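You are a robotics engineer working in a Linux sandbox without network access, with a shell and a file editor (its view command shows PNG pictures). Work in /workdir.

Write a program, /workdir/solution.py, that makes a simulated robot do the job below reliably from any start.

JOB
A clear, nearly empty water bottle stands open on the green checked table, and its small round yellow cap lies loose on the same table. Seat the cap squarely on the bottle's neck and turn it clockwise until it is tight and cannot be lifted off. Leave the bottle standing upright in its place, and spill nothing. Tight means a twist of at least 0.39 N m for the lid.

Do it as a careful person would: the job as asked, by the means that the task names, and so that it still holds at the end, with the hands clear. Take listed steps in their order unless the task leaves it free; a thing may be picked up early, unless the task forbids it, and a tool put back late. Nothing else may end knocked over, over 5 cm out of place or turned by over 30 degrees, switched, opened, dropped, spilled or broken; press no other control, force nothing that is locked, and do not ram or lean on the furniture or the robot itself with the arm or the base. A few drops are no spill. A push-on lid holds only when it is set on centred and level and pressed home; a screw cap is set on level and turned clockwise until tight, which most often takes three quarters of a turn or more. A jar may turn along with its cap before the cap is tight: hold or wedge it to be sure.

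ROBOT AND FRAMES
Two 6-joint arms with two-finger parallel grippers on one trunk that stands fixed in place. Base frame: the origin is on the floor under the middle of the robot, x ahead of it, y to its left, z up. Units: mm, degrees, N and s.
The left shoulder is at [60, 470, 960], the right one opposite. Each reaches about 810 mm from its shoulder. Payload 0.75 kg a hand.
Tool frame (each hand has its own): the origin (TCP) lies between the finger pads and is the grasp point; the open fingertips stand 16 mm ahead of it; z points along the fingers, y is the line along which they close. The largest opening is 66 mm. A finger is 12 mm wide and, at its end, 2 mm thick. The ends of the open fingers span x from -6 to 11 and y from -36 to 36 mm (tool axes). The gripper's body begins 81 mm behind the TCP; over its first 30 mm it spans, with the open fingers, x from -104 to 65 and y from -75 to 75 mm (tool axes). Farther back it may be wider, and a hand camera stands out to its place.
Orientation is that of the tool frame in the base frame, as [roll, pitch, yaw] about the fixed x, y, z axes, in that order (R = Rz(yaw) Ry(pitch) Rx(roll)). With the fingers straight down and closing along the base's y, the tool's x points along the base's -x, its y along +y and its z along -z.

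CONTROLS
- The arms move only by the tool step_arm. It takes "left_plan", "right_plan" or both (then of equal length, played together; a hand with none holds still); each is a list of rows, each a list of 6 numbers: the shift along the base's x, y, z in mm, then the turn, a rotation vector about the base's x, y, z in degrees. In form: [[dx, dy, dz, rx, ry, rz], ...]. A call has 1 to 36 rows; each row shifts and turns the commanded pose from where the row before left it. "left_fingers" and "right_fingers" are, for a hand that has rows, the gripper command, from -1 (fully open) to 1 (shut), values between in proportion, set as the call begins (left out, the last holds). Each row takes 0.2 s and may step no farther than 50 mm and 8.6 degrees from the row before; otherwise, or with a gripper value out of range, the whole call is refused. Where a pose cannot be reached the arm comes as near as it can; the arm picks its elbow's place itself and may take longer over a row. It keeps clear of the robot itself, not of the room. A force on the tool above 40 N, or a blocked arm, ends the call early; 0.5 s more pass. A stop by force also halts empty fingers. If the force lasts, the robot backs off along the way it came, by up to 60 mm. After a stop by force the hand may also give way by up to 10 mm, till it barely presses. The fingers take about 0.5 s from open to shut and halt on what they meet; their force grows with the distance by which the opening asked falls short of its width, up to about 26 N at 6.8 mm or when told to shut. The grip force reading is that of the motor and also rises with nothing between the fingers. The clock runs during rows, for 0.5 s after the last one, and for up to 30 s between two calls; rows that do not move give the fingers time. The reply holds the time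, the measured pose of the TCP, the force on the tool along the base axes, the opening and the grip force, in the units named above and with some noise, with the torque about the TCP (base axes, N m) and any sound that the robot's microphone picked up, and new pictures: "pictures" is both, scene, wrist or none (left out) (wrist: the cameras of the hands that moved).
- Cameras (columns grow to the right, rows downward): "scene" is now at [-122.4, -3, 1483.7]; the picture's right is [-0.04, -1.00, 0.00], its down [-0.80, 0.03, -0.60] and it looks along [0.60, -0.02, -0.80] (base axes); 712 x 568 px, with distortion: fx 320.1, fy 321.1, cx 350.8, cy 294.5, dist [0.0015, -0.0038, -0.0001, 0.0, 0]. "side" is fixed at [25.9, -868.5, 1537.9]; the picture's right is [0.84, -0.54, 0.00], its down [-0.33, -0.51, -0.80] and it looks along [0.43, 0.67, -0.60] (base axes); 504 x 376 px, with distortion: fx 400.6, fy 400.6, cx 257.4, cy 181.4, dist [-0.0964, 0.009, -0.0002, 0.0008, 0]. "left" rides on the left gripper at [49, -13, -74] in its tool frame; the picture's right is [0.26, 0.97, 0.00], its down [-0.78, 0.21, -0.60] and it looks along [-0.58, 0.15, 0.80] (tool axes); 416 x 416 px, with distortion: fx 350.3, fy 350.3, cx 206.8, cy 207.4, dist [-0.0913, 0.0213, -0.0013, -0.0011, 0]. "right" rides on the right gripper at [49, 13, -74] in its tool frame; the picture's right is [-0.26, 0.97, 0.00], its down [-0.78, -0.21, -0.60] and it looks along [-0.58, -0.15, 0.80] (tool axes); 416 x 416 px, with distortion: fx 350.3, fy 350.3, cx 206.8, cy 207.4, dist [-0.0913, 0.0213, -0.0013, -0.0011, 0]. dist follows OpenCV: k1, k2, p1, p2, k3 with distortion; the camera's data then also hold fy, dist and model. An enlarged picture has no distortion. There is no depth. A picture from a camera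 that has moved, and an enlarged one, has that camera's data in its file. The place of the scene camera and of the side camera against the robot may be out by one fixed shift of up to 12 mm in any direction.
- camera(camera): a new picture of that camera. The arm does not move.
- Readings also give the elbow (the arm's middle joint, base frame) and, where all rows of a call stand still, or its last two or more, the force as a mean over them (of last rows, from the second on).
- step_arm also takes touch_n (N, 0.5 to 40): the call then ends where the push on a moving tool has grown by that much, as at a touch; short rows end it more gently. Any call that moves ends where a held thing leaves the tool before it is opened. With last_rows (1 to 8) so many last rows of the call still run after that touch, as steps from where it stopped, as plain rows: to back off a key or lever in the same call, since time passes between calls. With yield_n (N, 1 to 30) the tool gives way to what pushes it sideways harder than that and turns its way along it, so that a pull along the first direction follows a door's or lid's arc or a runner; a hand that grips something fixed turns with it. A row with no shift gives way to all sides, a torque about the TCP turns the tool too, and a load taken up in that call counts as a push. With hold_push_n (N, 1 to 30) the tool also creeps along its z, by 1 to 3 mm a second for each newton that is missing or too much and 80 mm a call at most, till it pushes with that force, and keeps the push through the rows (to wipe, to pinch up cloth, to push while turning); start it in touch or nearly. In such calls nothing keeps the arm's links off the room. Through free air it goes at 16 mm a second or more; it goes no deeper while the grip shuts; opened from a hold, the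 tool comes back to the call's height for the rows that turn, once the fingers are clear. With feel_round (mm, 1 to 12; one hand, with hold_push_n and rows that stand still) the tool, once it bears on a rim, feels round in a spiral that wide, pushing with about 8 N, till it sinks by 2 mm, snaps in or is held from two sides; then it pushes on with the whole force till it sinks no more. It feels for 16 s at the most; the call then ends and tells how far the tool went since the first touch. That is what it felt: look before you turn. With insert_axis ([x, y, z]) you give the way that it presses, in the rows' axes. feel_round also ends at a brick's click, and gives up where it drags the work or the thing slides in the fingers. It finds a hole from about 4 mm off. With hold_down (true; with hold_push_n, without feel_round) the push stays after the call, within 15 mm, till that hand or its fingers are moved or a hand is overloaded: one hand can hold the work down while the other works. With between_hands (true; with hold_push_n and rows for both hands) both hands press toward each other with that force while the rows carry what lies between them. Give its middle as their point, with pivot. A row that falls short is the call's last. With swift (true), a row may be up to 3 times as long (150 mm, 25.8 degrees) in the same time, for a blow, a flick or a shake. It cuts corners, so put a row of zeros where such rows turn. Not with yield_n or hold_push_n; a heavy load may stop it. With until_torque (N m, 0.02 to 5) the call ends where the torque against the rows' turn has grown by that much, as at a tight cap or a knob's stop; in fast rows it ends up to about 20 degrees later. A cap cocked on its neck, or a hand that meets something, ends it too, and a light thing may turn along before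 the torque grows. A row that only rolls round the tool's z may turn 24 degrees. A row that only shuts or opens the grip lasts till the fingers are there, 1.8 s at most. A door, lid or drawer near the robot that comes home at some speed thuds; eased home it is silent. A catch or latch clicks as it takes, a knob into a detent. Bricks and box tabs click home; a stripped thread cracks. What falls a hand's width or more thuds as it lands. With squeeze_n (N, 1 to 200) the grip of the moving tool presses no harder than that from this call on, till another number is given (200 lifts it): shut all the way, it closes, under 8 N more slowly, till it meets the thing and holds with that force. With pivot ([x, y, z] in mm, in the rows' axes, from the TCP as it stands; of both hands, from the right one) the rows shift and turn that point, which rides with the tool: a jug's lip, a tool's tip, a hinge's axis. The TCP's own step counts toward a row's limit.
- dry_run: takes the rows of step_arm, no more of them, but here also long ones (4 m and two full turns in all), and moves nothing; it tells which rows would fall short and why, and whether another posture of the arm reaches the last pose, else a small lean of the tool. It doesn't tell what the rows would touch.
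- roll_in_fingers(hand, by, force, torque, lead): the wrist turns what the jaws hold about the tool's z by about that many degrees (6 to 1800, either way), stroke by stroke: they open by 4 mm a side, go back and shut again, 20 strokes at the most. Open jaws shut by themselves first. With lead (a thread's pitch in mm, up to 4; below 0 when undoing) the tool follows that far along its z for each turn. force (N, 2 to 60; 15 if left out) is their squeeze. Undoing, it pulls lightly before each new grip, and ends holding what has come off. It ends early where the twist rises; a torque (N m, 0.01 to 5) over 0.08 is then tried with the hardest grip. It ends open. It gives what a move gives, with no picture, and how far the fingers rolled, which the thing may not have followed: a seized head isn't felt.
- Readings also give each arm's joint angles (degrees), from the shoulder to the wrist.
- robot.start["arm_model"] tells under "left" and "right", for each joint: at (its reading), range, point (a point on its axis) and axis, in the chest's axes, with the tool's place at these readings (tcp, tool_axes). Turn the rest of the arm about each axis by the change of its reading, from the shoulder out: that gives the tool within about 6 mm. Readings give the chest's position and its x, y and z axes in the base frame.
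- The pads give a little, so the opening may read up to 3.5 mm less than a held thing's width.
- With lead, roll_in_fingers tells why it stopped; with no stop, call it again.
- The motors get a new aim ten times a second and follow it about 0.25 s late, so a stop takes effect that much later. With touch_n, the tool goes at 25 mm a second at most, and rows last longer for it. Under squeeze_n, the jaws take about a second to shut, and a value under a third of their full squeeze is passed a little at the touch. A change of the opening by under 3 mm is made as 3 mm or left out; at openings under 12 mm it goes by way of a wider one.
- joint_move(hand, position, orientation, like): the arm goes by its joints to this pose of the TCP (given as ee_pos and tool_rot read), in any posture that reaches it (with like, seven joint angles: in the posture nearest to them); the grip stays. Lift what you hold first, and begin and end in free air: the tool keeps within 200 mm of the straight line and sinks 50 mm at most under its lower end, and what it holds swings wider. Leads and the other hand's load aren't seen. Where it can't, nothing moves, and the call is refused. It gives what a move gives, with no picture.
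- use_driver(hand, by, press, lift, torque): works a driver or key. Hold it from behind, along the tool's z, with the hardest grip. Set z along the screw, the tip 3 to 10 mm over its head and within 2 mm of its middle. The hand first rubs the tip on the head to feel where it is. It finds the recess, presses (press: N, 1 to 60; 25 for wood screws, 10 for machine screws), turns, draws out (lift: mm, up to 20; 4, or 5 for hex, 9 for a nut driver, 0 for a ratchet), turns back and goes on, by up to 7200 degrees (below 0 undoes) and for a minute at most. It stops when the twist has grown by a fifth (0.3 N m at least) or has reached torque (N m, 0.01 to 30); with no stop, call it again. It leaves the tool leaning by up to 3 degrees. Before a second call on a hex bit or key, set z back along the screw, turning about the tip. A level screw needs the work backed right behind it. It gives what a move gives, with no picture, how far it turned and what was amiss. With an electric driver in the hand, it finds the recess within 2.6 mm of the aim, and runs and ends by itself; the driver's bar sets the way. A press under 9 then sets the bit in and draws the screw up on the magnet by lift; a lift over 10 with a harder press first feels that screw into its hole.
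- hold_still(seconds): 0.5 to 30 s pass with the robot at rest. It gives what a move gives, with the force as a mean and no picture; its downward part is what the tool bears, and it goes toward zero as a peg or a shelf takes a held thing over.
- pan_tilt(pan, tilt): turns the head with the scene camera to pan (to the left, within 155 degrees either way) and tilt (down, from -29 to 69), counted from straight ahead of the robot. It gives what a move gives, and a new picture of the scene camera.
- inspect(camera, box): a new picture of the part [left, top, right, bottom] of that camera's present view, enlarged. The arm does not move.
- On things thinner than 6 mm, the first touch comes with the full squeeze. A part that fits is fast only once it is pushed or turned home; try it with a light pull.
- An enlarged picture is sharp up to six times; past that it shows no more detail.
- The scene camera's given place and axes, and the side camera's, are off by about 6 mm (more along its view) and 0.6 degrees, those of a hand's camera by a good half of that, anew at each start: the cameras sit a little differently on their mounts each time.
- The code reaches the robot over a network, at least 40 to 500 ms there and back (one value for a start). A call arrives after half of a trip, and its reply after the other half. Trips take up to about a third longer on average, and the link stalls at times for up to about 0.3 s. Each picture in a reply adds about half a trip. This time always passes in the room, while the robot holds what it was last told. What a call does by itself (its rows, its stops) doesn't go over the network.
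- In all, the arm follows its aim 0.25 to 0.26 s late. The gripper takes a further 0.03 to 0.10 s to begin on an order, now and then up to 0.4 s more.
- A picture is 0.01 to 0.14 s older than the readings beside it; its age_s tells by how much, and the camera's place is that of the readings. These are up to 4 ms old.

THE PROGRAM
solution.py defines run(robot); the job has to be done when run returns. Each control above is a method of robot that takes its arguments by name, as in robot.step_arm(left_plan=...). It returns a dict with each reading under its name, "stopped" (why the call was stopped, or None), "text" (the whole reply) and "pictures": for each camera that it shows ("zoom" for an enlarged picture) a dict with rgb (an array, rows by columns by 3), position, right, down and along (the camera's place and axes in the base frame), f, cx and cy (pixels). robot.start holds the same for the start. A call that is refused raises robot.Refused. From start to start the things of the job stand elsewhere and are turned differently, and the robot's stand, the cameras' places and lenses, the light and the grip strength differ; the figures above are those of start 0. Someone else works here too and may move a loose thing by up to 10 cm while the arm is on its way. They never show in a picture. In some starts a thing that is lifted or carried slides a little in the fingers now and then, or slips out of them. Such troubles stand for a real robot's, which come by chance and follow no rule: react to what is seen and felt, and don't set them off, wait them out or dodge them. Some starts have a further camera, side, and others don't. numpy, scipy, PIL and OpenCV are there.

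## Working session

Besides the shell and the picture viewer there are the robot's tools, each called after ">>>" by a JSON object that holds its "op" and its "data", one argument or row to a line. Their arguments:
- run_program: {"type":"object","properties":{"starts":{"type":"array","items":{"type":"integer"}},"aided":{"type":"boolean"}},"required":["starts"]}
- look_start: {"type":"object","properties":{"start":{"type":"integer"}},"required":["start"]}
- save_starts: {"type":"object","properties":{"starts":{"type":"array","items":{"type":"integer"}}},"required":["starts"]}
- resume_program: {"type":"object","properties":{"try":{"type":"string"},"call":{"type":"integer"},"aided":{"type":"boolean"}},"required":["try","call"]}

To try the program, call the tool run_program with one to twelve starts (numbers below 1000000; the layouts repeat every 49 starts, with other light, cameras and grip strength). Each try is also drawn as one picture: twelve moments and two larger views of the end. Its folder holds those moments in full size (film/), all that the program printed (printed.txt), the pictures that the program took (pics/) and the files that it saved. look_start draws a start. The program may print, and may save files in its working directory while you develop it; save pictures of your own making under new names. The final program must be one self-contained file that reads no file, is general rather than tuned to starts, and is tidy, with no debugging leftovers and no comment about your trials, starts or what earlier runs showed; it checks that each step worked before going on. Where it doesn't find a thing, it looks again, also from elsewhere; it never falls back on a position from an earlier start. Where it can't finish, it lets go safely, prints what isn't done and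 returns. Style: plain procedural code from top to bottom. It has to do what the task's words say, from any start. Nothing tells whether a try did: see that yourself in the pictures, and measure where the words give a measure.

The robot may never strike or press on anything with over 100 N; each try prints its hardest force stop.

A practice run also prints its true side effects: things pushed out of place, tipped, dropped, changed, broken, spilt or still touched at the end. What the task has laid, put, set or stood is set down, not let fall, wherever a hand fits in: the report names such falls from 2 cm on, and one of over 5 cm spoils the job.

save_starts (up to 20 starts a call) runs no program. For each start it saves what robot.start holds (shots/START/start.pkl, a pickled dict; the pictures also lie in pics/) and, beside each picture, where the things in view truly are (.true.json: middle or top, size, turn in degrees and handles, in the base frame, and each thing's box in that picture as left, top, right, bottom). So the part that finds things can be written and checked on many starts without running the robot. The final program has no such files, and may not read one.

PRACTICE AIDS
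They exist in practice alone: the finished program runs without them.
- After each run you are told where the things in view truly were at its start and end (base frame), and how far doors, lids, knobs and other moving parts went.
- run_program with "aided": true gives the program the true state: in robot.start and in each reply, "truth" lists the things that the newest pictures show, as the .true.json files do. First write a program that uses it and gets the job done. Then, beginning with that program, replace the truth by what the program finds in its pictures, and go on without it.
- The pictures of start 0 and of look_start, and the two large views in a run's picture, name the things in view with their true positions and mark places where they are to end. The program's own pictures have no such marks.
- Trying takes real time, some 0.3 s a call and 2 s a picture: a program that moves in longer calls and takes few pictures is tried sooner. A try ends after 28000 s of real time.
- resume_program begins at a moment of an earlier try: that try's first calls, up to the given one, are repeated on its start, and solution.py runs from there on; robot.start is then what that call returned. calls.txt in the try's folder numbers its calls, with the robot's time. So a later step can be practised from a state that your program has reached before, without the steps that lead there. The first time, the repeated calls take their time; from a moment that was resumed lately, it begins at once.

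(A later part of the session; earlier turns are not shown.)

```bash
cd /workdir && cat dev/core.py
```

```text
"""Screw the loose yellow cap onto the open water bottle."""

import cv2
import numpy as np
from scipy import ndimage
from scipy.optimize import least_squares
from scipy.spatial.transform import Rotation

# The things of the job (mm). Shapes are stacks of circles: (radius, height above the middle).
# The bottle is clear, so it is found by the yellow ring on its neck.
TABLE_Z = 750.0
CAP_Z = TABLE_Z + 6.5
RING_Z = TABLE_Z + 199.0
CAP = ((15.6, -6.5), (15.6, 5.0), (14.4, 6.5))
RING = ((15.7, -2.2), (15.7, 2.0))
CAPPED = ((15.7, -2.2), (15.6, 16.2), (14.4, 17.7))
CAP_ON_RIM = 20.5
CAP_ON_THREAD = 14.0
TIGHT = 0.39

# Where the ring and the cap lie in the hands (tool axes), and places on the table (x, y).
NECK_GRIP = np.array([18.5, 0.0, 4.0])
CAP_GRIP = np.array([1.5, 0.0, 12.0])
WORK_SPOT = np.array([425.0, 140.0])
CAP_SPOT = np.array([420.0, 370.0])

# The robot (mm, degrees).
SHOULDER = {"left": np.array([60.0, 470.0, 960.0]), "right": np.array([60.0, -470.0, 960.0])}
UPPER_ARM = np.array([60.0, 0.0, 300.0])
FOREARM = 300.0
HAND = 199.75
FINGER_CORNERS = np.array([[8.5, -33.3, 16.0], [8.5, 33.3, 16.0]])
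FRICTION_BAND = np.array([0.2, 0.85, 0.45, 0.3, 0.25, 0.35])
UP = np.array([0.0, 0.0, 1.0])
STILL = [0.0] * 6

state = {}


class Setback(Exception):
    """A step did not work, but it can be tried again."""


class CannotFinish(Exception):
    """A step failed in a way that trying again does not mend."""


# ---------------------------------------------------------------- geometry

def turn(vector):
    """Rotation matrix of a rotation vector in degrees."""
    return Rotation.from_rotvec(vector, degrees=True).as_matrix()


def turn_vector(matrix):
    return Rotation.from_matrix(matrix).as_rotvec(degrees=True)


def fingers_down(yaw, tilt=0.0):
    """Tool axes with the fingers down, leaning outward by tilt; the camera looks toward yaw."""
    return turn([0, 0, yaw]) @ turn([0, 180.0 - tilt, 0])


def fingers_level(yaw, rise=0.0):
    """Tool axes with the fingers pointing toward yaw and upward by rise, and the camera on top."""
    return turn([0, 0, yaw]) @ turn([0, -rise, 0]) @ np.array([[0.0, 0, 1], [0, -1, 0], [1, 0, 0]])


def tool_pose(hand, joints):
    upper = turn([0, 0, joints[0]]) @ turn([0, joints[1], 0])
    fore = upper @ turn([0, joints[2], 0])
    axes = fore @ Rotation.from_euler("ZYZ", joints[3:], degrees=True).as_matrix()
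    return SHOULDER[hand] + upper @ UPPER_ARM + fore[:, 2] * FOREARM + axes[:, 2] * HAND, axes


def wrist_reach(hand, position, axes):
    return np.linalg.norm(position - HAND * axes[:, 2] - SHOULDER[hand])


def joint_angles(hand, position, axes):
    """The six joint angles of a tool pose, signed as on the right arm."""
    wrist = position - HAND * axes[:, 2] - SHOULDER[hand]
    upper = np.linalg.norm(UPPER_ARM)
    span = min(np.linalg.norm(wrist), upper + FOREARM - 0.01)
    crank = np.arctan2(UPPER_ARM[0], UPPER_ARM[2])
    at_shoulder = np.arccos((upper ** 2 + span ** 2 - FOREARM ** 2) / (2 * upper * span))
    at_elbow = np.arccos((upper ** 2 + FOREARM ** 2 - span ** 2) / (2 * upper * FOREARM))
    arm = np.degrees([np.arctan2(wrist[1], wrist[0]),
                      np.arctan2(np.hypot(*wrist[:2]), wrist[2]) - at_shoulder - crank,
                      np.pi - at_elbow + crank])
    fore = turn([0, 0, arm[0]]) @ turn([0, arm[1] + arm[2], 0])
    return np.r_[arm, Rotation.from_matrix(fore.T @ axes).as_euler("ZYZ", degrees=True)]


# ---------------------------------------------------------------- moving

def call(control, **arguments):
    state["reply"] = getattr(state["robot"], control)(**arguments)
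    return state["reply"]


def reading(hand, name):
    return state["reply"][hand + "_" + name]


def read_pose(hand):
    axes = Rotation.from_euler("xyz", reading(hand, "tool_rot"), degrees=True).as_matrix()
    return np.array(reading(hand, "ee_pos"), float), axes


def pose(hand):
    """The TCP as it is read, with the axes that the tool truly has."""
    position, axes = read_pose(hand)
    return position, state["lean"][hand] @ axes


def step(hand, rows, fingers=None, **options):
    if fingers is not None:
        options[hand + "_fingers"] = float(fingers)
    return call("step_arm", **{hand + "_plan": [[float(v) for v in row] for row in rows]}, **options)


def move(hand, position, axes, pace=30.0, **options):
    """Go straight to a pose, leading each joint by its friction band. Tells why it stopped early."""
    start, start_axes = read_pose(hand)
    axes = state["lean"][hand].T @ axes
    shift, swing = position - start, turn_vector(axes @ start_axes.T)
    count = int(np.clip(np.ceil(max(np.linalg.norm(shift) / pace, np.linalg.norm(swing) / 6.0)), 1, 33))
    lead = first_lead = state["lead"][hand]
    joints, last, last_axes, rows = joint_angles(hand, start, start_axes), start, start_axes, []
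    for share in np.arange(1, count + 1) / count:
        onward = joint_angles(hand, start + share * shift, turn(share * swing) @ start_axes)
        lead = np.clip(lead + 4.0 * (onward - joints), -FRICTION_BAND, FRICTION_BAND)
        joints = onward
        aim, aim_axes = tool_pose(hand, joints + lead - first_lead)
        rows.append(np.r_[aim - last, turn_vector(aim_axes @ last_axes.T)])
        last, last_axes = aim, aim_axes
    stopped = step(hand, rows + [STILL] * 2, **options)["stopped"]
    short = joints - joint_angles(hand, *read_pose(hand))
    state["lead"][hand] = np.zeros(6) if stopped else np.clip(lead + short, -FRICTION_BAND, FRICTION_BAND)
    return stopped


def go(hand, position, axes, within=12.0, pace=30.0):
    """Move through free air and trim until the readings are within that many mm of the pose."""
    for _ in range(5):
        stopped = move(hand, position, axes, pace)
        if stopped:
            raise Setback("the %s arm was %s" % (hand, stopped))
        now, now_axes = pose(hand)
        miss = np.linalg.norm((position - now) * [1.0, 1.0, 0.7])
        if miss < within and np.linalg.norm(turn_vector(axes @ now_axes.T)) < 0.6 + 0.4 * within:
            return
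    if miss > 15.0:
        raise Setback("the %s hand does not reach %s" % (hand, np.round(position)))


def set_fingers(hand, opening):
    step(hand, [STILL] * 5, fingers=1.0 - opening / 33.0)
    return reading(hand, "opening")


# ---------------------------------------------------------------- seeing

def snap(camera):
    return state["robot"].camera(camera=camera)["pictures"][camera]


def enlarge(camera, view, points, least):
    """A new, enlarged view of the part of a camera's view that holds these points."""
    pixels = project(view, points)
    size = np.array(view["rgb"].shape[1::-1])
    half = np.minimum(max(np.ptp(pixels, axis=0).max(), least) * size / size[1], size) / 2.0
    middle = np.clip((pixels.min(axis=0) + pixels.max(axis=0)) / 2.0, half, size - half)
    box = [int(v) for v in np.r_[middle - half, middle + half]]
    return as_view(camera, state["robot"].inspect(camera=camera, box=box)["pictures"]["zoom"])


def as_view(camera, picture):
    """A picture with its colours balanced and, for a hand camera, its calibrated place and axes."""
    place = np.array(picture["position"], float)
    axes = Rotation.from_matrix(np.column_stack([picture[k] for k in ("right", "down", "along")])).as_matrix()
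    if camera in SHOULDER:
        tcp, tool = read_pose(camera)
        place = tcp + state["lean"][camera] @ (place - tcp + tool @ state["mount"][camera])
        axes = state["lean"][camera] @ axes
    lens = np.array([[picture["f"], 0, picture["cx"]], [0, picture.get("fy", picture["f"]), picture["cy"]], [0, 0, 1]])
    rgb = picture["rgb"].astype(np.float32)
    if "dist" in picture:
        darkest = cv2.blur(rgb, (3, 3)).min(axis=2)
        white = np.median(rgb[darkest >= np.percentile(darkest, 96)], axis=0)
        state["gain"][camera] = (150.0 / np.maximum(white, 1.0)).astype(np.float32)
    return {"rgb": rgb * state["gain"][camera], "place": place, "axes": axes, "lens": lens,
            "dist": np.array(picture.get("dist", np.zeros(5)), float)}


def project(view, points):
    local = (np.atleast_2d(points) - view["place"]) @ view["axes"]
    flat = local[:, :2] / np.maximum(local[:, 2:], 1.0)
    square = np.sum(flat ** 2, axis=1, keepdims=True)
    k1, k2, p1, p2 = view["dist"][:4]
    flat = flat * (1 + k1 * square + k2 * square ** 2 + 2 * flat @ [[p2], [p1]]) + square * [p2, p1]
    return flat * np.diag(view["lens"])[:2] + view["lens"][:2, 2]


def rays(view, pixels):
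    flat = cv2.undistortPoints(np.array(pixels, float).reshape(-1, 1, 2), view["lens"], view["dist"])[:, 0]
    directions = np.c_[flat, np.ones(len(flat))] @ view["axes"].T
    return directions / np.linalg.norm(directions, axis=1, keepdims=True)


def on_level(view, pixels, height):
    """Where the rays of these pixels meet a level plane."""
    directions = rays(view, pixels)
    return view["place"] + directions * (height - view["place"][2]) / np.minimum(directions[:, 2:], -0.02)


def colours(rgb):
    return cv2.split(cv2.GaussianBlur(rgb, (0, 0), 0.8) + 3.0)


def cloth_pattern(rgb):
    """How green each pixel is, and which pixels may show the cloth."""
    red, green, blue = colours(rgb)
    pattern = np.log(green / red)
    usable = (green > 0.4 * np.percentile(green, 90)) & (blue > 0.85 * red) & (pattern > -0.15)
    near = np.ones((25, 25), np.uint8)
    usable &= cv2.dilate(cv2.GaussianBlur(pattern * usable, (0, 0), 2), near, iterations=2) > 0.28
    return pattern, cv2.erode(usable.astype(np.uint8), np.ones((3, 3), np.uint8)) > 0


def map_cloth(view):
    """The cloth's checks as seen from straight above (2 mm a cell), blurred and sharp, with slopes."""
    x, y = np.mgrid[100:1000:2.0, -600:600:2.0]
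    pixels = project(view, np.c_[x.ravel(), y.ravel(), np.full(x.size, TABLE_Z)]).astype(np.float32)
    pattern, usable = cloth_pattern(cv2.remap(view["rgb"], pixels.reshape(*x.shape, 2), None, cv2.INTER_LINEAR))
    weight = usable.astype(np.float32)
    layers = {}
    for name, blur in (("blurred", 3.5), ("sharp", 0.8)):
        layer = cv2.GaussianBlur(pattern * weight, (0, 0), blur) / (cv2.GaussianBlur(weight, (0, 0), blur) + 1e-3)
        layers[name] = np.dstack([layer, *np.gradient(layer, 2.0), weight])
    return layers


def cloth_at(points, layer):
    cells = ((points[None, :, 1::-1] - [-600.0, 100.0]) / 2.0).astype(np.float32)
    return cv2.remap(state["cloth"][layer], cells, None, cv2.INTER_LINEAR)[0]


def align_to_cloth(place, directions, seen, spread):
    """Shift and turn a camera until its rays meet the map's checks, from a small patch outward."""
    swing, agreement = np.eye(3), 0.0
    for radius in np.repeat([55, 80, 120, 180, 260, 900, 1000], 5):
        chosen = spread < radius
        ray = directions[chosen] @ swing.T
        offsets = ray * (TABLE_Z - place[2]) / np.minimum(ray[:, 2:], -0.05)
        cloth = cloth_at(place + offsets, "sharp" if radius == 1000 else "blurred")
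        on = cloth[:, 3] > 0.9
        if on.sum() < 50:
            return 0.0, place, swing
        cloth, ray, offsets, value = cloth[on], ray[on], offsets[on], seen[chosen][on]
        scale = cloth[:, 0].std() + 1e-6
        error = (cloth[:, 0] - cloth[:, 0].mean()) / scale - (value - value.mean()) / (value.std() + 1e-6)
        slope = np.c_[cloth[:, 1:3], -np.sum(cloth[:, 1:3] * ray[:, :2], axis=1) / ray[:, 2]] / scale
        jacobian = np.c_[slope, np.radians(np.cross(offsets, slope))]
        weighted = jacobian.T / (1 + (error / 0.7) ** 2)
        change = -np.linalg.solve(weighted @ jacobian + np.diag([0.05] * 3 + [2.0] * 3), weighted @ error)
        place, swing = place + change[:3], turn(change[3:]) @ swing
        agreement = np.mean(abs(error) < 0.6)
    return agreement, place, swing


def calibrate_lean(hand, picture):
    """Find the hand's true tilt and yaw from the checks that its camera sees. Tells its true height."""
    view = as_view(hand, picture)
    pattern, usable = cloth_pattern(view["rgb"])
    pixels = np.argwhere(usable[2::5, 2::5])[:, ::-1] * 5 + 2
    if len(pixels) < 400:
        return None
    directions = rays(view, pixels)
    points = on_level(view, pixels, TABLE_Z)
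    keep = (directions[:, 2] < -0.36) & (cloth_at(points, "sharp")[:, 3] > 0.9)
    if keep.sum() < 400:
        return None
    directions, points, seen = directions[keep], points[keep], pattern[pixels[keep, 1], pixels[keep, 0]]
    shifts = np.mgrid[-32:33:4.0, -32:33:4.0, 0:1].reshape(3, -1).T
    results = []
    for seed in points[np.linspace(0, len(points) - 1, 7).astype(int)[1:-1]]:
        spread = np.linalg.norm(points - seed, axis=1)
        patch = spread < 55
        value = seen[patch] - seen[patch].mean()
        shift = max(shifts, key=lambda s: value @ cloth_at(points[patch] + s, "blurred")[:, 0])
        results.append(align_to_cloth(view["place"] + shift, directions, seen, spread))
    agreement, place, swing = max(results, key=lambda result: result[0])
    lean = swing @ state["lean"][hand]
    note("lean", hand, np.round([r[0] for r in results], 2), turn_vector(lean), place - view["place"], len(seen))
    if agreement < 0.6 or np.linalg.norm(turn_vector(lean)) > 18.0:
        return None
    state["lean"][hand] = lean
    tcp = read_pose(hand)[0]
    return place[2] + (swing @ (tcp - view["place"]))[2]


def calibrate_mount(hand, picture):
    """Find where the camera sits on the hand from the corners of the open fingertips."""
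    view = as_view(hand, picture)
    tcp, axes = pose(hand)
    brightness = np.maximum(cv2.GaussianBlur(view["rgb"][..., 1], (0, 0), 0.8), state["brightest"][hand])
    state["brightest"][hand] = brightness
    corners = []
    for corner in FINGER_CORNERS:
        outward = [1.0, -np.sign(corner[1]), 1.0]
        expected, beyond = project(view, tcp + np.array([corner, corner + outward]) @ axes.T)
        left, top = np.round(expected).astype(int) - 40
        patch = brightness[top:top + 80, left:left + 80]
        labels = ndimage.label(patch < 0.6 * np.percentile(patch, 4) + 0.4 * np.percentile(patch, 65))[0]
        if not labels.any():
            return False
        finger = np.argwhere(labels == 1 + np.argmax(np.bincount(labels.ravel())[1:]))[:, ::-1] + [left, top]
        ahead = finger @ (beyond - expected) / np.linalg.norm(beyond - expected)
        corners.append(finger[ahead > ahead.max() - 1.5].mean(axis=0))
    fit = least_squares(lambda shift: (project(view, tcp + (FINGER_CORNERS - shift) @ axes.T) - corners).ravel(),
                        np.zeros(3))
    note("mount", hand, state["mount"][hand] + fit.x, fit.fun)
    if abs(fit.fun).max() > 2.5 or np.linalg.norm(state["mount"][hand] + fit.x) > 16.0:
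        return False
    state["mount"][hand] = state["mount"][hand] + fit.x
    return True


def yellow_blobs(rgb, grain):
    """The pixels of each yellow patch, without threads that are thinner than twice grain pixels."""
    red, green, blue = colours(rgb)
    hue = (green - blue) / np.maximum(red - blue, 1.0)
    yellow = (red - blue > 0.3 * (red + blue)) & (red - blue > 20) & (hue > 0.45) & (hue < 0.88)
    core = ndimage.distance_transform_edt(yellow & (hue > 0.52) & (hue < 0.8)) > grain
    if not core.any():
        return []
    labels, count = ndimage.label(ndimage.distance_transform_edt(~core) <= 2.6 * grain + 1.0)
    return [np.argwhere(yellow & (labels == k + 1))[:, ::-1] for k in range(count)]


def pixels_per_mm(view, point):
    return view["lens"][0, 0] / np.linalg.norm(point - view["place"])


def large_blobs(view, point):
    scale = pixels_per_mm(view, point)
    return [blob for blob in yellow_blobs(view["rgb"], 0.6 * scale) if len(blob) > 25 * scale ** 2]


def shape_points(shape, radius_scale=1.0):
    angles = np.linspace(0, 2 * np.pi, 72, endpoint=False)
    circle = np.c_[np.cos(angles), np.sin(angles), 0 * angles]
    return radius_scale * np.vstack([radius * circle + height * UP for radius, height in shape])


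def outline(view, blob, point, part):
    """How far a blob reaches in each direction of the picture. Part 1 is the top, -1 the foot, 0 all."""
    angles = np.linspace(0, 2 * np.pi, 72, endpoint=False)
    sides = np.array([np.cos(angles), np.sin(angles)])
    upward = np.diff(project(view, [point, point + UP]), axis=0)[0]
    sides = sides[:, part * upward @ sides > -0.2 * np.linalg.norm(upward)]
    reach = blob @ sides
    rim = blob[reach.argmax(axis=0)]
    whole = np.all((rim > 1) & (rim < np.array(view["rgb"].shape[1::-1]) - 2), axis=1)
    return {"view": view, "sides": sides[:, whole], "reach": reach.max(axis=0)[whole] + 0.2,
            "tolerance": 0.5 + 0.25 * pixels_per_mm(view, point), "count": len(whole)}


def misfit(edge, points):
    return (np.max(project(edge["view"], points) @ edge["sides"], axis=0) - edge["reach"]) / edge["tolerance"]


def robust_fit(errors, start):
    rough = least_squares(errors, start, loss="soft_l1").x
    return least_squares(errors, rough, loss="cauchy")


def sighting(view, shape, guess, within, part=0):
    """The place of a yellow thing of this shape, within that many mm of the guess, or None."""
    points, found = shape_points(shape), []
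    for blob in large_blobs(view, guess):
        filled = len(blob) / max(cv2.contourArea(cv2.convexHull(blob.astype(np.int32))), 1.0)
        start = view["place"] + np.linalg.norm(guess - view["place"]) * rays(view, [blob.mean(axis=0)])[0]
        # The far side of the ring is seen through the neck, which shifts it.
        edge = outline(view, blob, start, -1 if shape is RING else part)
        if (filled < 0.78) != (shape is RING) or np.linalg.norm(start - guess) > within + 15 or len(edge["reach"]) < 25:
            continue
        fit = robust_fit(lambda shift: misfit(edge, start + shift + points), np.zeros(3))
        middle, share = start + fit.x, np.sum(abs(fit.fun) < 1.5) / edge["count"]
        note("fit", {CAP: "cap", RING: "ring", CAPPED: "capped"}[shape], len(blob), round(filled, 2), middle, round(share, 2))
        if share > 0.6 and np.linalg.norm(middle - guess) < within and abs(middle[2] - guess[2]) < 45:
            found.append(middle)
    return min(found, key=lambda middle: np.linalg.norm(middle - guess), default=None)


def look(hand, shape, guess, within, part=0):
    """Calibrate a hand camera anew, then find a thing with it and measure it in an enlarged picture."""
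    picture = snap(hand)
    if reading(hand, "opening") > 64.0:
        calibrate_mount(hand, picture)
    calibrate_lean(hand, picture)
    view = as_view(hand, picture)
    rough = sighting(view, shape, guess, within, part)
    if rough is None:
        return None
    fine = sighting(enlarge(hand, view, rough + shape_points(shape, 1.4), 70), shape, rough, 25.0, part)
    return rough if fine is None else fine


def search(camera, shape, height):
    """Look over the table for a thing whose middle is at this height. Gives its rough place or None."""
    whole = view = as_view(camera, snap(camera))
    if camera == "scene":
        view = enlarge(camera, whole, [[x, y, TABLE_Z] for x in (230, 900) for y in (-330, 330)], 100)
        if "cloth" not in state:
            state["cloth"] = map_cloth(view)
    guesses = [on_level(view, [blob.mean(axis=0)], height)[0] for blob in yellow_blobs(view["rgb"], 1.0)]
    for guess in sorted(guesses, key=lambda place: np.hypot(place[0] - 450, place[1])):
        if np.hypot(guess[0] - 450, guess[1]) < 430:
            close = enlarge(camera, whole, [guess], 95)
            middle = sighting(close, shape, guess, 70.0)
            if middle is not None:
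                return on_level(close, project(close, middle), height)[0]
    return None


def cap_over_neck(ring, guess):
    """The held cap's offset from the ring and its tilt in the fingers, from the right hand and the head."""
    edges = []
    for camera, part in (("right", -1), ("scene", 0)):
        view = enlarge(camera, as_view(camera, snap(camera)), ring + guess / 2 + shape_points(RING, 1.8), 95)
        middle = sighting(view, RING, ring, 60.0)
        if middle is None:
            raise Setback("the %s camera does not show the neck" % camera)
        expected, scale = project(view, middle + guess)[0], pixels_per_mm(view, middle)
        over = np.diff(project(view, [middle, middle + 12 * UP]), axis=0)[0]
        pieces = [blob for blob in large_blobs(view, middle) if np.linalg.norm(blob.mean(axis=0) - expected) < 25 * scale
                  and (blob.mean(axis=0) - project(view, middle)[0]) @ over > 1.1 * over @ over]
        if not pieces:
            raise Setback("the %s camera does not show the cap over the neck" % camera)
        edges.append((middle, outline(view, np.vstack(pieces), middle + guess, part)))
    hinge, points = pose("left")[1][:, 1], shape_points(CAP)

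    def errors(values):
        placed = values[:3] + points @ turn(values[3] * hinge).T
        return np.concatenate([misfit(edge, middle + placed) for middle, edge in edges] + [[values[3] / 10.0]])

    fit = robust_fit(errors, np.r_[guess, 0.0])
    note("cap over neck", np.round(fit.x, 2).tolist(), "share", round(np.mean(abs(fit.fun) < 1.5), 2), len(fit.fun))
    if np.mean(abs(fit.fun) < 1.5) < 0.5:
        raise Setback("the cap's place over the neck is not clear")
    return fit.x[:3], fit.x[3] * hinge
```

```bash
cd /workdir && cat dev/job.py && cat dev/harness.py && cat b.sh && cat dev/restore.py
```

```text
# ---------------------------------------------------------------- steps for either hand

def park(hand):
    if hand == "left":
        go(hand, np.array([330.0, 420.0, 1100.0]), fingers_down(0))
    else:
        go(hand, np.array([420.0, -400.0, 1100.0]), fingers_level(75))


def withdraw(hand):
    """Draw the hand straight back from whatever it is near, and park it."""
    position, axes = pose(hand)
    if position[2] < 1020.0:
        position = position - 90.0 * axes[:, 2]
        go(hand, position, axes, pace=15.0)
        if hand == "right":
            go(hand, np.r_[position[:2], 1080.0], axes)
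    park(hand)


def locate(shape, height):
    """Look for a thing with the head, then with the free left hand from above. Gives its place or None."""
    for pan, tilt in ((0, 48), (10, 42), (-10, 54)):
        call("pan_tilt", pan=pan, tilt=tilt)
        place = search("scene", shape, height)
        if place is not None:
            return place
    if state["cap"] == "loose":
        for x, y, yaw in ((300, 300, -50), (480, 330, -90), (260, 140, -20)):
            go("left", np.array([x, y, 1100.0]), fingers_down(yaw))
            calibrate_lean("left", snap("left"))
            place = search("left", shape, height)
            if place is not None:
                break
        park("left")
    return place


def grip(hand, shape, place, axes, standoffs, part=0):
    """Close in on the cap or the neck, measuring it anew at each stop, and shut the fingers on it."""
    in_hand = CAP_GRIP if hand == "left" else NECK_GRIP
    for stop in range(len(standoffs) + 5):
        back = standoffs[stop] if stop < len(standoffs) else 0.0
        go(hand, place - axes @ in_hand - back * axes[:, 2], axes, 4.0 if back else 1.3, 15.0)
        place = look(hand, shape, place, 20.0, part)
        if place is None:
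            raise Setback("the thing before the %s hand is not where it was" % hand)
        position, now_axes = pose(hand)
        miss = abs((place - position) @ now_axes - in_hand).max()
        note("in hand", (place - position) @ now_axes)
        if miss < 1.8:
            break
    if miss > 4.0:
        raise Setback("the %s hand does not settle round the thing" % hand)
    set_fingers(hand, 40.0)
    if not 24.0 < set_fingers(hand, 0.0) < 38.0:
        raise Setback("the %s hand has missed its grip" % hand)
    return place


def set_down(hand):
    """Lower the hand until the table stops what it holds, take the push off again, and let go."""
    position, axes = pose(hand)
    go(hand, position - 5.0 * UP, axes)
    heights = [pose(hand)[0][2]]
    while len(heights) < 3 or heights[-3] - heights[-1] > 4.0:
        if step(hand, [[0, 0, -2.0, 0, 0, 0]] * 3 + [STILL])["stopped"] or len(heights) > 14:
            raise Setback("the %s hand does not find the table" % hand)
        heights.append(pose(hand)[0][2])
    push = 6.0 * (len(heights) - 1) - (heights[0] - heights[-1])
    step(hand, [[0, 0, push / 2, 0, 0, 0]] * 2)
    set_fingers(hand, 66.0)


# ---------------------------------------------------------------- the bottle

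def bottle_yaw(ring):
    """The direction from which the right arm takes the bottle most easily."""
    def strain(yaw):
        axes = fingers_level(yaw)
        total = 0.2 * abs(yaw - 75)
        for position in (ring - 15.0 * UP, ring - 150.0 * axes[:, 2]):
            joints = joint_angles("right", position, axes)
            total += max(abs(wrist_reach("right", position, axes) - 440.0) - 140.0, 0.0)
            total += 5.0 * max(abs(joints[3] - 100.0) - 60.0, 0.0) + 5.0 * max(joints[4] - 110.0, 0.0)
        return total

    return min(range(40, 125, 5), key=strain)


def bottle_shape():
    return CAPPED if state["cap"] == "tight" else RING


def take_bottle():
    """Find the bottle wherever it stands now and grip its neck."""
    for _ in range(4):
        ring = locate(bottle_shape(), RING_Z)
        if ring is None:
            raise CannotFinish("the bottle is not to be seen standing on the table")
        try:
            axes = fingers_level(bottle_yaw(ring))
            go("right", ring - 150.0 * axes[:, 2] + 130.0 * UP, axes)
            go("right", ring - 150.0 * axes[:, 2] + 40.0 * UP, axes)
            ring = look("right", bottle_shape(), ring, 65.0)
            if ring is None:
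                raise Setback("the bottle is not where the head saw it")
            state["ring"] = grip("right", bottle_shape(), ring, axes, (80.0, 35.0))
            return
        except Setback as trouble:
            print("Taking the bottle again:", trouble)
            set_fingers("right", 66.0)
            withdraw("right")
    raise CannotFinish("the bottle could not be gripped")


def carry_bottle(spot, yaw, rise=None):
    """Stand the held bottle on a spot. With a rise, grip it there anew, the fingers pointing up by that."""
    for _ in range(3):
        try:
            position, axes = pose("right")
            go("right", position + 30.0 * UP, axes, 6.0, 10.0)
            axes = fingers_level(yaw)
            go("right", np.r_[spot, state["ring"][2] + 30.0] - axes @ NECK_GRIP, axes, 4.0, 15.0)
            calibrate_lean("right", snap("right"))
            go("right", np.r_[spot, state["ring"][2] + 25.0] - axes @ NECK_GRIP, axes, 4.0, 15.0)
            set_down("right")
            position, axes = pose("right")
            state["ring"] = look("right", bottle_shape(), position + axes @ NECK_GRIP, 25.0)
            if state["ring"] is None:
                raise Setback("the bottle does not stand between the fingers")
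            if rise is not None:
                state["ring"] = grip("right", bottle_shape(), state["ring"], fingers_level(yaw, rise), ())
            return
        except Setback as trouble:
            print("Carrying the bottle again:", trouble)
            set_fingers("right", 66.0)
            withdraw("right")
            take_bottle()
    raise CannotFinish("the bottle could not be carried")


# ---------------------------------------------------------------- the cap

def cap_axes(cap):
    """The most upright way for the left hand to reach the cap, and its tilt."""
    outward = cap - SHOULDER["left"]
    for tilt in (0, 8, 16, 24, 32, 40):
        axes = fingers_down(np.degrees(np.arctan2(outward[1], outward[0])), tilt)
        if wrist_reach("left", cap - axes @ CAP_GRIP, axes) < 588.0:
            return axes, tilt
    raise CannotFinish("the cap lies out of reach")


def lay_cap_down(axes):
    """Lay the held cap on a free spot, where the left hand can take it squarely."""
    for height, pace in ((120.0, 30.0), (30.0, 15.0)):
        go("left", np.r_[CAP_SPOT, CAP_Z + height] - axes @ CAP_GRIP, axes, 6.0, pace)
    set_down("left")
    state["cap"] = "loose"
    withdraw("left")


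def take_cap():
    """Find the cap, stand the bottle aside if it is in the way, and pick the cap up level."""
    while state["cap"] == "loose":
        cap = locate(CAP, CAP_Z)
        if cap is None or cap[1] - state["ring"][1] < 200.0:
            aside = np.array([440.0, -200.0 if cap is None else min(cap[1] - 240.0, -100.0)])
            carry_bottle(aside, bottle_yaw(np.r_[aside, RING_Z]), 0.0)
            cap = locate(CAP, CAP_Z)
        if cap is None:
            raise CannotFinish("the cap is not to be seen on the table")
        axes = cap_axes(cap)[0]
        go("left", cap - 120.0 * axes[:, 2], axes)
        cap = look("left", CAP, cap, 50.0)
        if cap is None:
            raise Setback("the cap is not where the head saw it")
        axes, tilt = cap_axes(cap)
        cap = grip("left", CAP, cap + 0.1 * tilt * UP, axes, (60.0, 25.0))
        state["cap"] = "held"
        go("left", cap - 120.0 * axes[:, 2], axes, pace=15.0)
        if tilt:
            lay_cap_down(axes)
    go("left", np.array([380.0, 300.0, 1060.0]), fingers_down(0))


def lower_anew(shift, swing):
    """Rise and come down on the same path every time, so that friction acts alike, but shifted and turned."""
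    rows = [[3, 3, 15, 0, 0, 0]] * 2 + [STILL] + [np.r_[shift / 3 + [-2, -2, -4], swing / 3]] * 3
    stopped = step("left", rows + [[0, 0, -3, 0, 0, 0]] * 6 + [STILL] * 2, pivot=cap_pivot())["stopped"]
    if stopped:
        raise Setback("the left arm was " + stopped)


def cap_pivot():
    return [float(v) for v in read_pose("left")[1] @ CAP_GRIP]


def hover_over_neck():
    """Find the neck with the left hand's camera and bring the cap close over it."""
    axes = fingers_down(0)
    for ahead in (0.0, 25.0, -25.0, 50.0, -50.0):
        go("left", state["ring"] + [ahead, 0.0, 120.0], axes, 6.0)
        ring = look("left", RING, state["ring"], 75.0)
        if ring is not None:
            break
    else:
        raise Setback("the left hand's camera does not show the neck")
    go("left", ring - axes @ [10.0, 0.0, 72.0], axes, 3.0)
    closer = look("left", RING, ring, 25.0)
    ring = ring if closer is None else closer
    go("left", ring + (CAP_ON_RIM + 14.0) * UP - axes @ CAP_GRIP, axes, 3.0, 15.0)


def seat_cap():
    """Centre and level the cap over the rim by sight, and lower it until it rests on the thread."""
    call("pan_tilt", pan=0, tilt=48)
    hover_over_neck()
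    hover = (CAP_ON_RIM + 7.0) * UP
    lower_anew(-5.0 * UP, np.zeros(3))
    tolerance = 0.5
    for _ in range(14):
        offset, tilt = cap_over_neck(state["ring"], hover)
        if abs(turn_vector(turn(-tilt) @ pose("left")[1] @ fingers_down(0).T)[1]) > 10.0:
            raise Setback("the cap sits askew in the fingers")
        if np.hypot(*offset[:2]) > tolerance or np.linalg.norm(tilt) > 2.5 or abs(offset[2] - hover[2]) > 3.5:
            lower_anew(hover - offset, -tilt * (np.linalg.norm(tilt) > 1.5))
            tolerance += 0.05
            continue
        seat = pose("left")[0][2] - offset[2] + CAP_ON_THREAD
        descent = 0.0
        for depth in (offset[2] - CAP_ON_THREAD + 2.0, 4.0):
            step("left", [[0, 0, -depth / 10, 0, 0, 0]] * 10 + [STILL] * 2)
            descent += depth
            note("above seat", round(pose("left")[0][2] - seat, 1))
            if pose("left")[0][2] < seat + 2.0:
                return
        lower_anew(descent * UP, np.zeros(3))
    raise Setback("the cap does not go onto the neck")


def twist():
    """The torque that the left wrist puts on the cap, clockwise from above."""
    return -read_pose("left")[1][:, 2] @ reading("left", "moment")


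def turn_cap(angle, pace, **options):
    """Turn the left hand clockwise about the upright through the cap. Tells how far it went."""
    before = reading("left", "joint angles")[6]
    count = int(np.ceil(abs(angle) / pace))
    row = np.r_[0, 0, 0, -angle / count * state["lean"]["left"].T @ UP]
    step("left", [row] * count + [STILL] * 2, pivot=cap_pivot(), **options)
    return before - reading("left", "joint angles")[6]


def regrip_cap():
    """Let go of the cap on the neck, turn the hand back and grip the cap squarely."""
    set_fingers("left", 66.0)
    position, axes = pose("left")
    cap = position + axes @ CAP_GRIP
    go("left", position + 10.0 * UP, axes)
    turn_cap(reading("left", "joint angles")[6] - 40.0, 8.0)
    grip("left", CAP, cap, fingers_down(0), (8.0,), part=1)


def run_cap_down():
    """Turn the cap, stroke by stroke, until the twist rises. Tells the twist of its free run."""
    turned, running = 0.0, []
    for _ in range(6):
        for _ in range(3):
            turned += turn_cap(55.0, 5.0, hold_push_n=5, until_torque=0.2)
            note("turned", round(turned), "twist", round(twist(), 2))
            if state["reply"]["stopped"]:
                break
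            running.append(twist())
        if reading("left", "opening") < 20.0:
            raise Setback("the cap has left the fingers")
        if state["reply"]["stopped"]:
            break
        state["cap"] = "started"
        regrip_cap()
    if not state["reply"]["stopped"] or turned < 150.0:
        raise CannotFinish("the cap does not run down its thread")
    state["cap"] = "started"
    return max(running)


def tighten_cap(running):
    """Hold the bottle by its wider shoulder and twist the cap in small steps, well past tight."""
    position, axes = pose("right")
    set_fingers("right", 66.0)
    go("right", position - 28.0 * UP, axes, 4.0, 8.0)
    if set_fingers("right", 0.0) < 40.0:
        raise CannotFinish("the right hand has missed the bottle's shoulder")
    most = 0.0
    for _ in range(3):
        for _ in range(12):
            turn_cap(2.5, 1.3)
            most = max(most, twist() - running)
            note("twist", round(twist() - running, 2))
            if most > 1.45 * TIGHT or (most > 1.15 * TIGHT and twist() - running < most - 0.08):
                break
        if most > 1.15 * TIGHT:
            break
        regrip_cap()
    if most < TIGHT:
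        raise CannotFinish("the cap's twist reached only %.2f N m" % most)
    turn_cap(-2.0, 1.0)
    gap = pose("left")[0][2] - pose("right")[0][2]
    step("left", [[0, 0, 3.0, 0, 0, 0]] * 7 + [STILL] * 2)
    note("pull", round(pose("left")[0][2] - pose("right")[0][2] - gap, 1))
    if pose("left")[0][2] - pose("right")[0][2] > gap + 5.0:
        raise CannotFinish("the cap lifts off")
    step("left", [[0, 0, -4.0, 0, 0, 0]] * 3 + [STILL])
    state["cap"] = "tight"
    set_fingers("left", 66.0)
    withdraw("left")
    set_fingers("right", 66.0)
    state["ring"] = grip("right", CAPPED, state["ring"], fingers_level(75), ())
    return most


def run(robot):
    state.update(robot=robot, reply=robot.start, gain={}, cap="loose",
                 lean={hand: np.eye(3) for hand in SHOULDER}, mount={hand: np.zeros(3) for hand in SHOULDER},
                 lead={hand: np.zeros(6) for hand in SHOULDER}, brightest={hand: 0.0 for hand in SHOULDER})
    park("left")
    go("right", np.array([430.0, -430.0, 1100.0]), fingers_down(-90))
    for hand in SHOULDER:
        calibrate_mount(hand, snap(hand))
    park("right")
    take_bottle()
    forward = pose("right")[1][:, 2]
    home, home_yaw = state["ring"][:2], np.degrees(np.arctan2(forward[1], forward[0]))
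    take_cap()
    carry_bottle(WORK_SPOT, 75, 8.0)
    seat_cap()
    most = tighten_cap(run_cap_down())
    carry_bottle(home, home_yaw)
    withdraw("right")
    print("The cap is tight, with %.2f N m" % most, locate(CAPPED, RING_Z), home)


# ======================= development harness (not part of the final program)
import pickle as _pickle, time as _time
np.set_printoptions(precision=1, suppress=True, linewidth=170)
_LOG = []
def note(*a):
    print("   ", *a)
class _Spy:
    def __init__(s, robot):
        s._r = robot; s.start = robot.start; s.Refused = robot.Refused; s.n = 0
    def __getattr__(s, name):
        f = getattr(s._r, name)
        def g(**kw):
            r = f(**kw); s.n += 1
            _LOG.append((s.n, name, kw, r, {k: _pickle.loads(_pickle.dumps(state.get(k))) for k in ("lean", "mount", "ring", "cap", "lead")}))
            t = ""
            for th in r.get("truth") or []:
                if th["name"] in ("water bottle", "lid"):
                    t += " | %s %s y%s t%s" % (th["name"][-6:], [int(v) for v in th["centre"]], th.get("yaw"), th.get("tilt"))
            if name in ("camera", "inspect", "pan_tilt"):
                print("%3d %s %s" % (s.n, name, list(kw.values())))
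            else:
                h = "left" if "left_plan" in kw or kw.get("hand") == "left" else "right"
                o = {k: v for k, v in kw.items() if not k.endswith("plan") and k not in ("squeeze_n", "pivot")}
                snd = [l for l in r["text"].split("\n") if "sound" in l or "hear" in l]
                print("%3d %5.1f %s %s q7 %s F %s M %s op %s/%s %s %s %s%s" % (s.n, r["clock"], h[0].upper(), r[h + "_ee_pos"], r[h + "_joint angles"][6], r[h + "_force"], r[h + "_moment"], r[h + "_opening"], r[h + "_grasp_force"], o or "", (r["stopped"] or "")[:110], snd or "", t))
            return r
        return g
_run = run
def run(robot):
    try:
        _run(_Spy(robot))
    finally:
        _pickle.dump((_LOG, {k: v for k, v in state.items() if k not in ("robot", "cloth")}), open("log.pkl", "wb"))
#!/bin/sh
cd /workdir; cat "$@" dev/harness.py > solution.py; python3 -m py_compile solution.py

def restore(robot, run, call_no=None):
    import pickle
    L, S = pickle.load(open("/workdir/runs/%s/log.pkl" % run, "rb"))
    state.update(S); state.update(robot=robot)
    for n, name, kw, r, st in L:
        if call_no is not None and n > call_no: break
        state.update(st)
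        if "left_ee_pos" in r: state["reply"] = r
        if name == "camera" and kw["camera"] == "scene" and "cloth" not in state: as_view("scene", r["pictures"]["scene"])
        if name == "inspect" and "cloth" not in state:
            state["cloth"] = map_cloth(as_view("scene", r["pictures"]["zoom"]))
    state["lead"] = {h: np.zeros(6) for h in SHOULDER}
def truth(name):
    return [t for t in state["reply"]["truth"] if t["name"] == name][0]
def fine(n, d=-1.0):
    out = []
    for k in range(n):
        r = step("left", [[0, 0, 0, 0, 0, d]] * 2 + [STILL] * 3)
        out.append("%.1f L %.2f R %.2f lid %s z %s bottle %s t%s rel %s %s" % (r["left_joint angles"][6], r["left_moment"][2], r["right_moment"][2], truth("lid")["yaw"], truth("lid")["centre"][2], truth("water bottle")["yaw"], truth("water bottle")["tilt"], truth("lid")["yaw"] - truth("water bottle")["yaw"], r["text"].split("head pan")[1][20:].replace("\n", " ")[:80]))
    print("\n".join(out))
```

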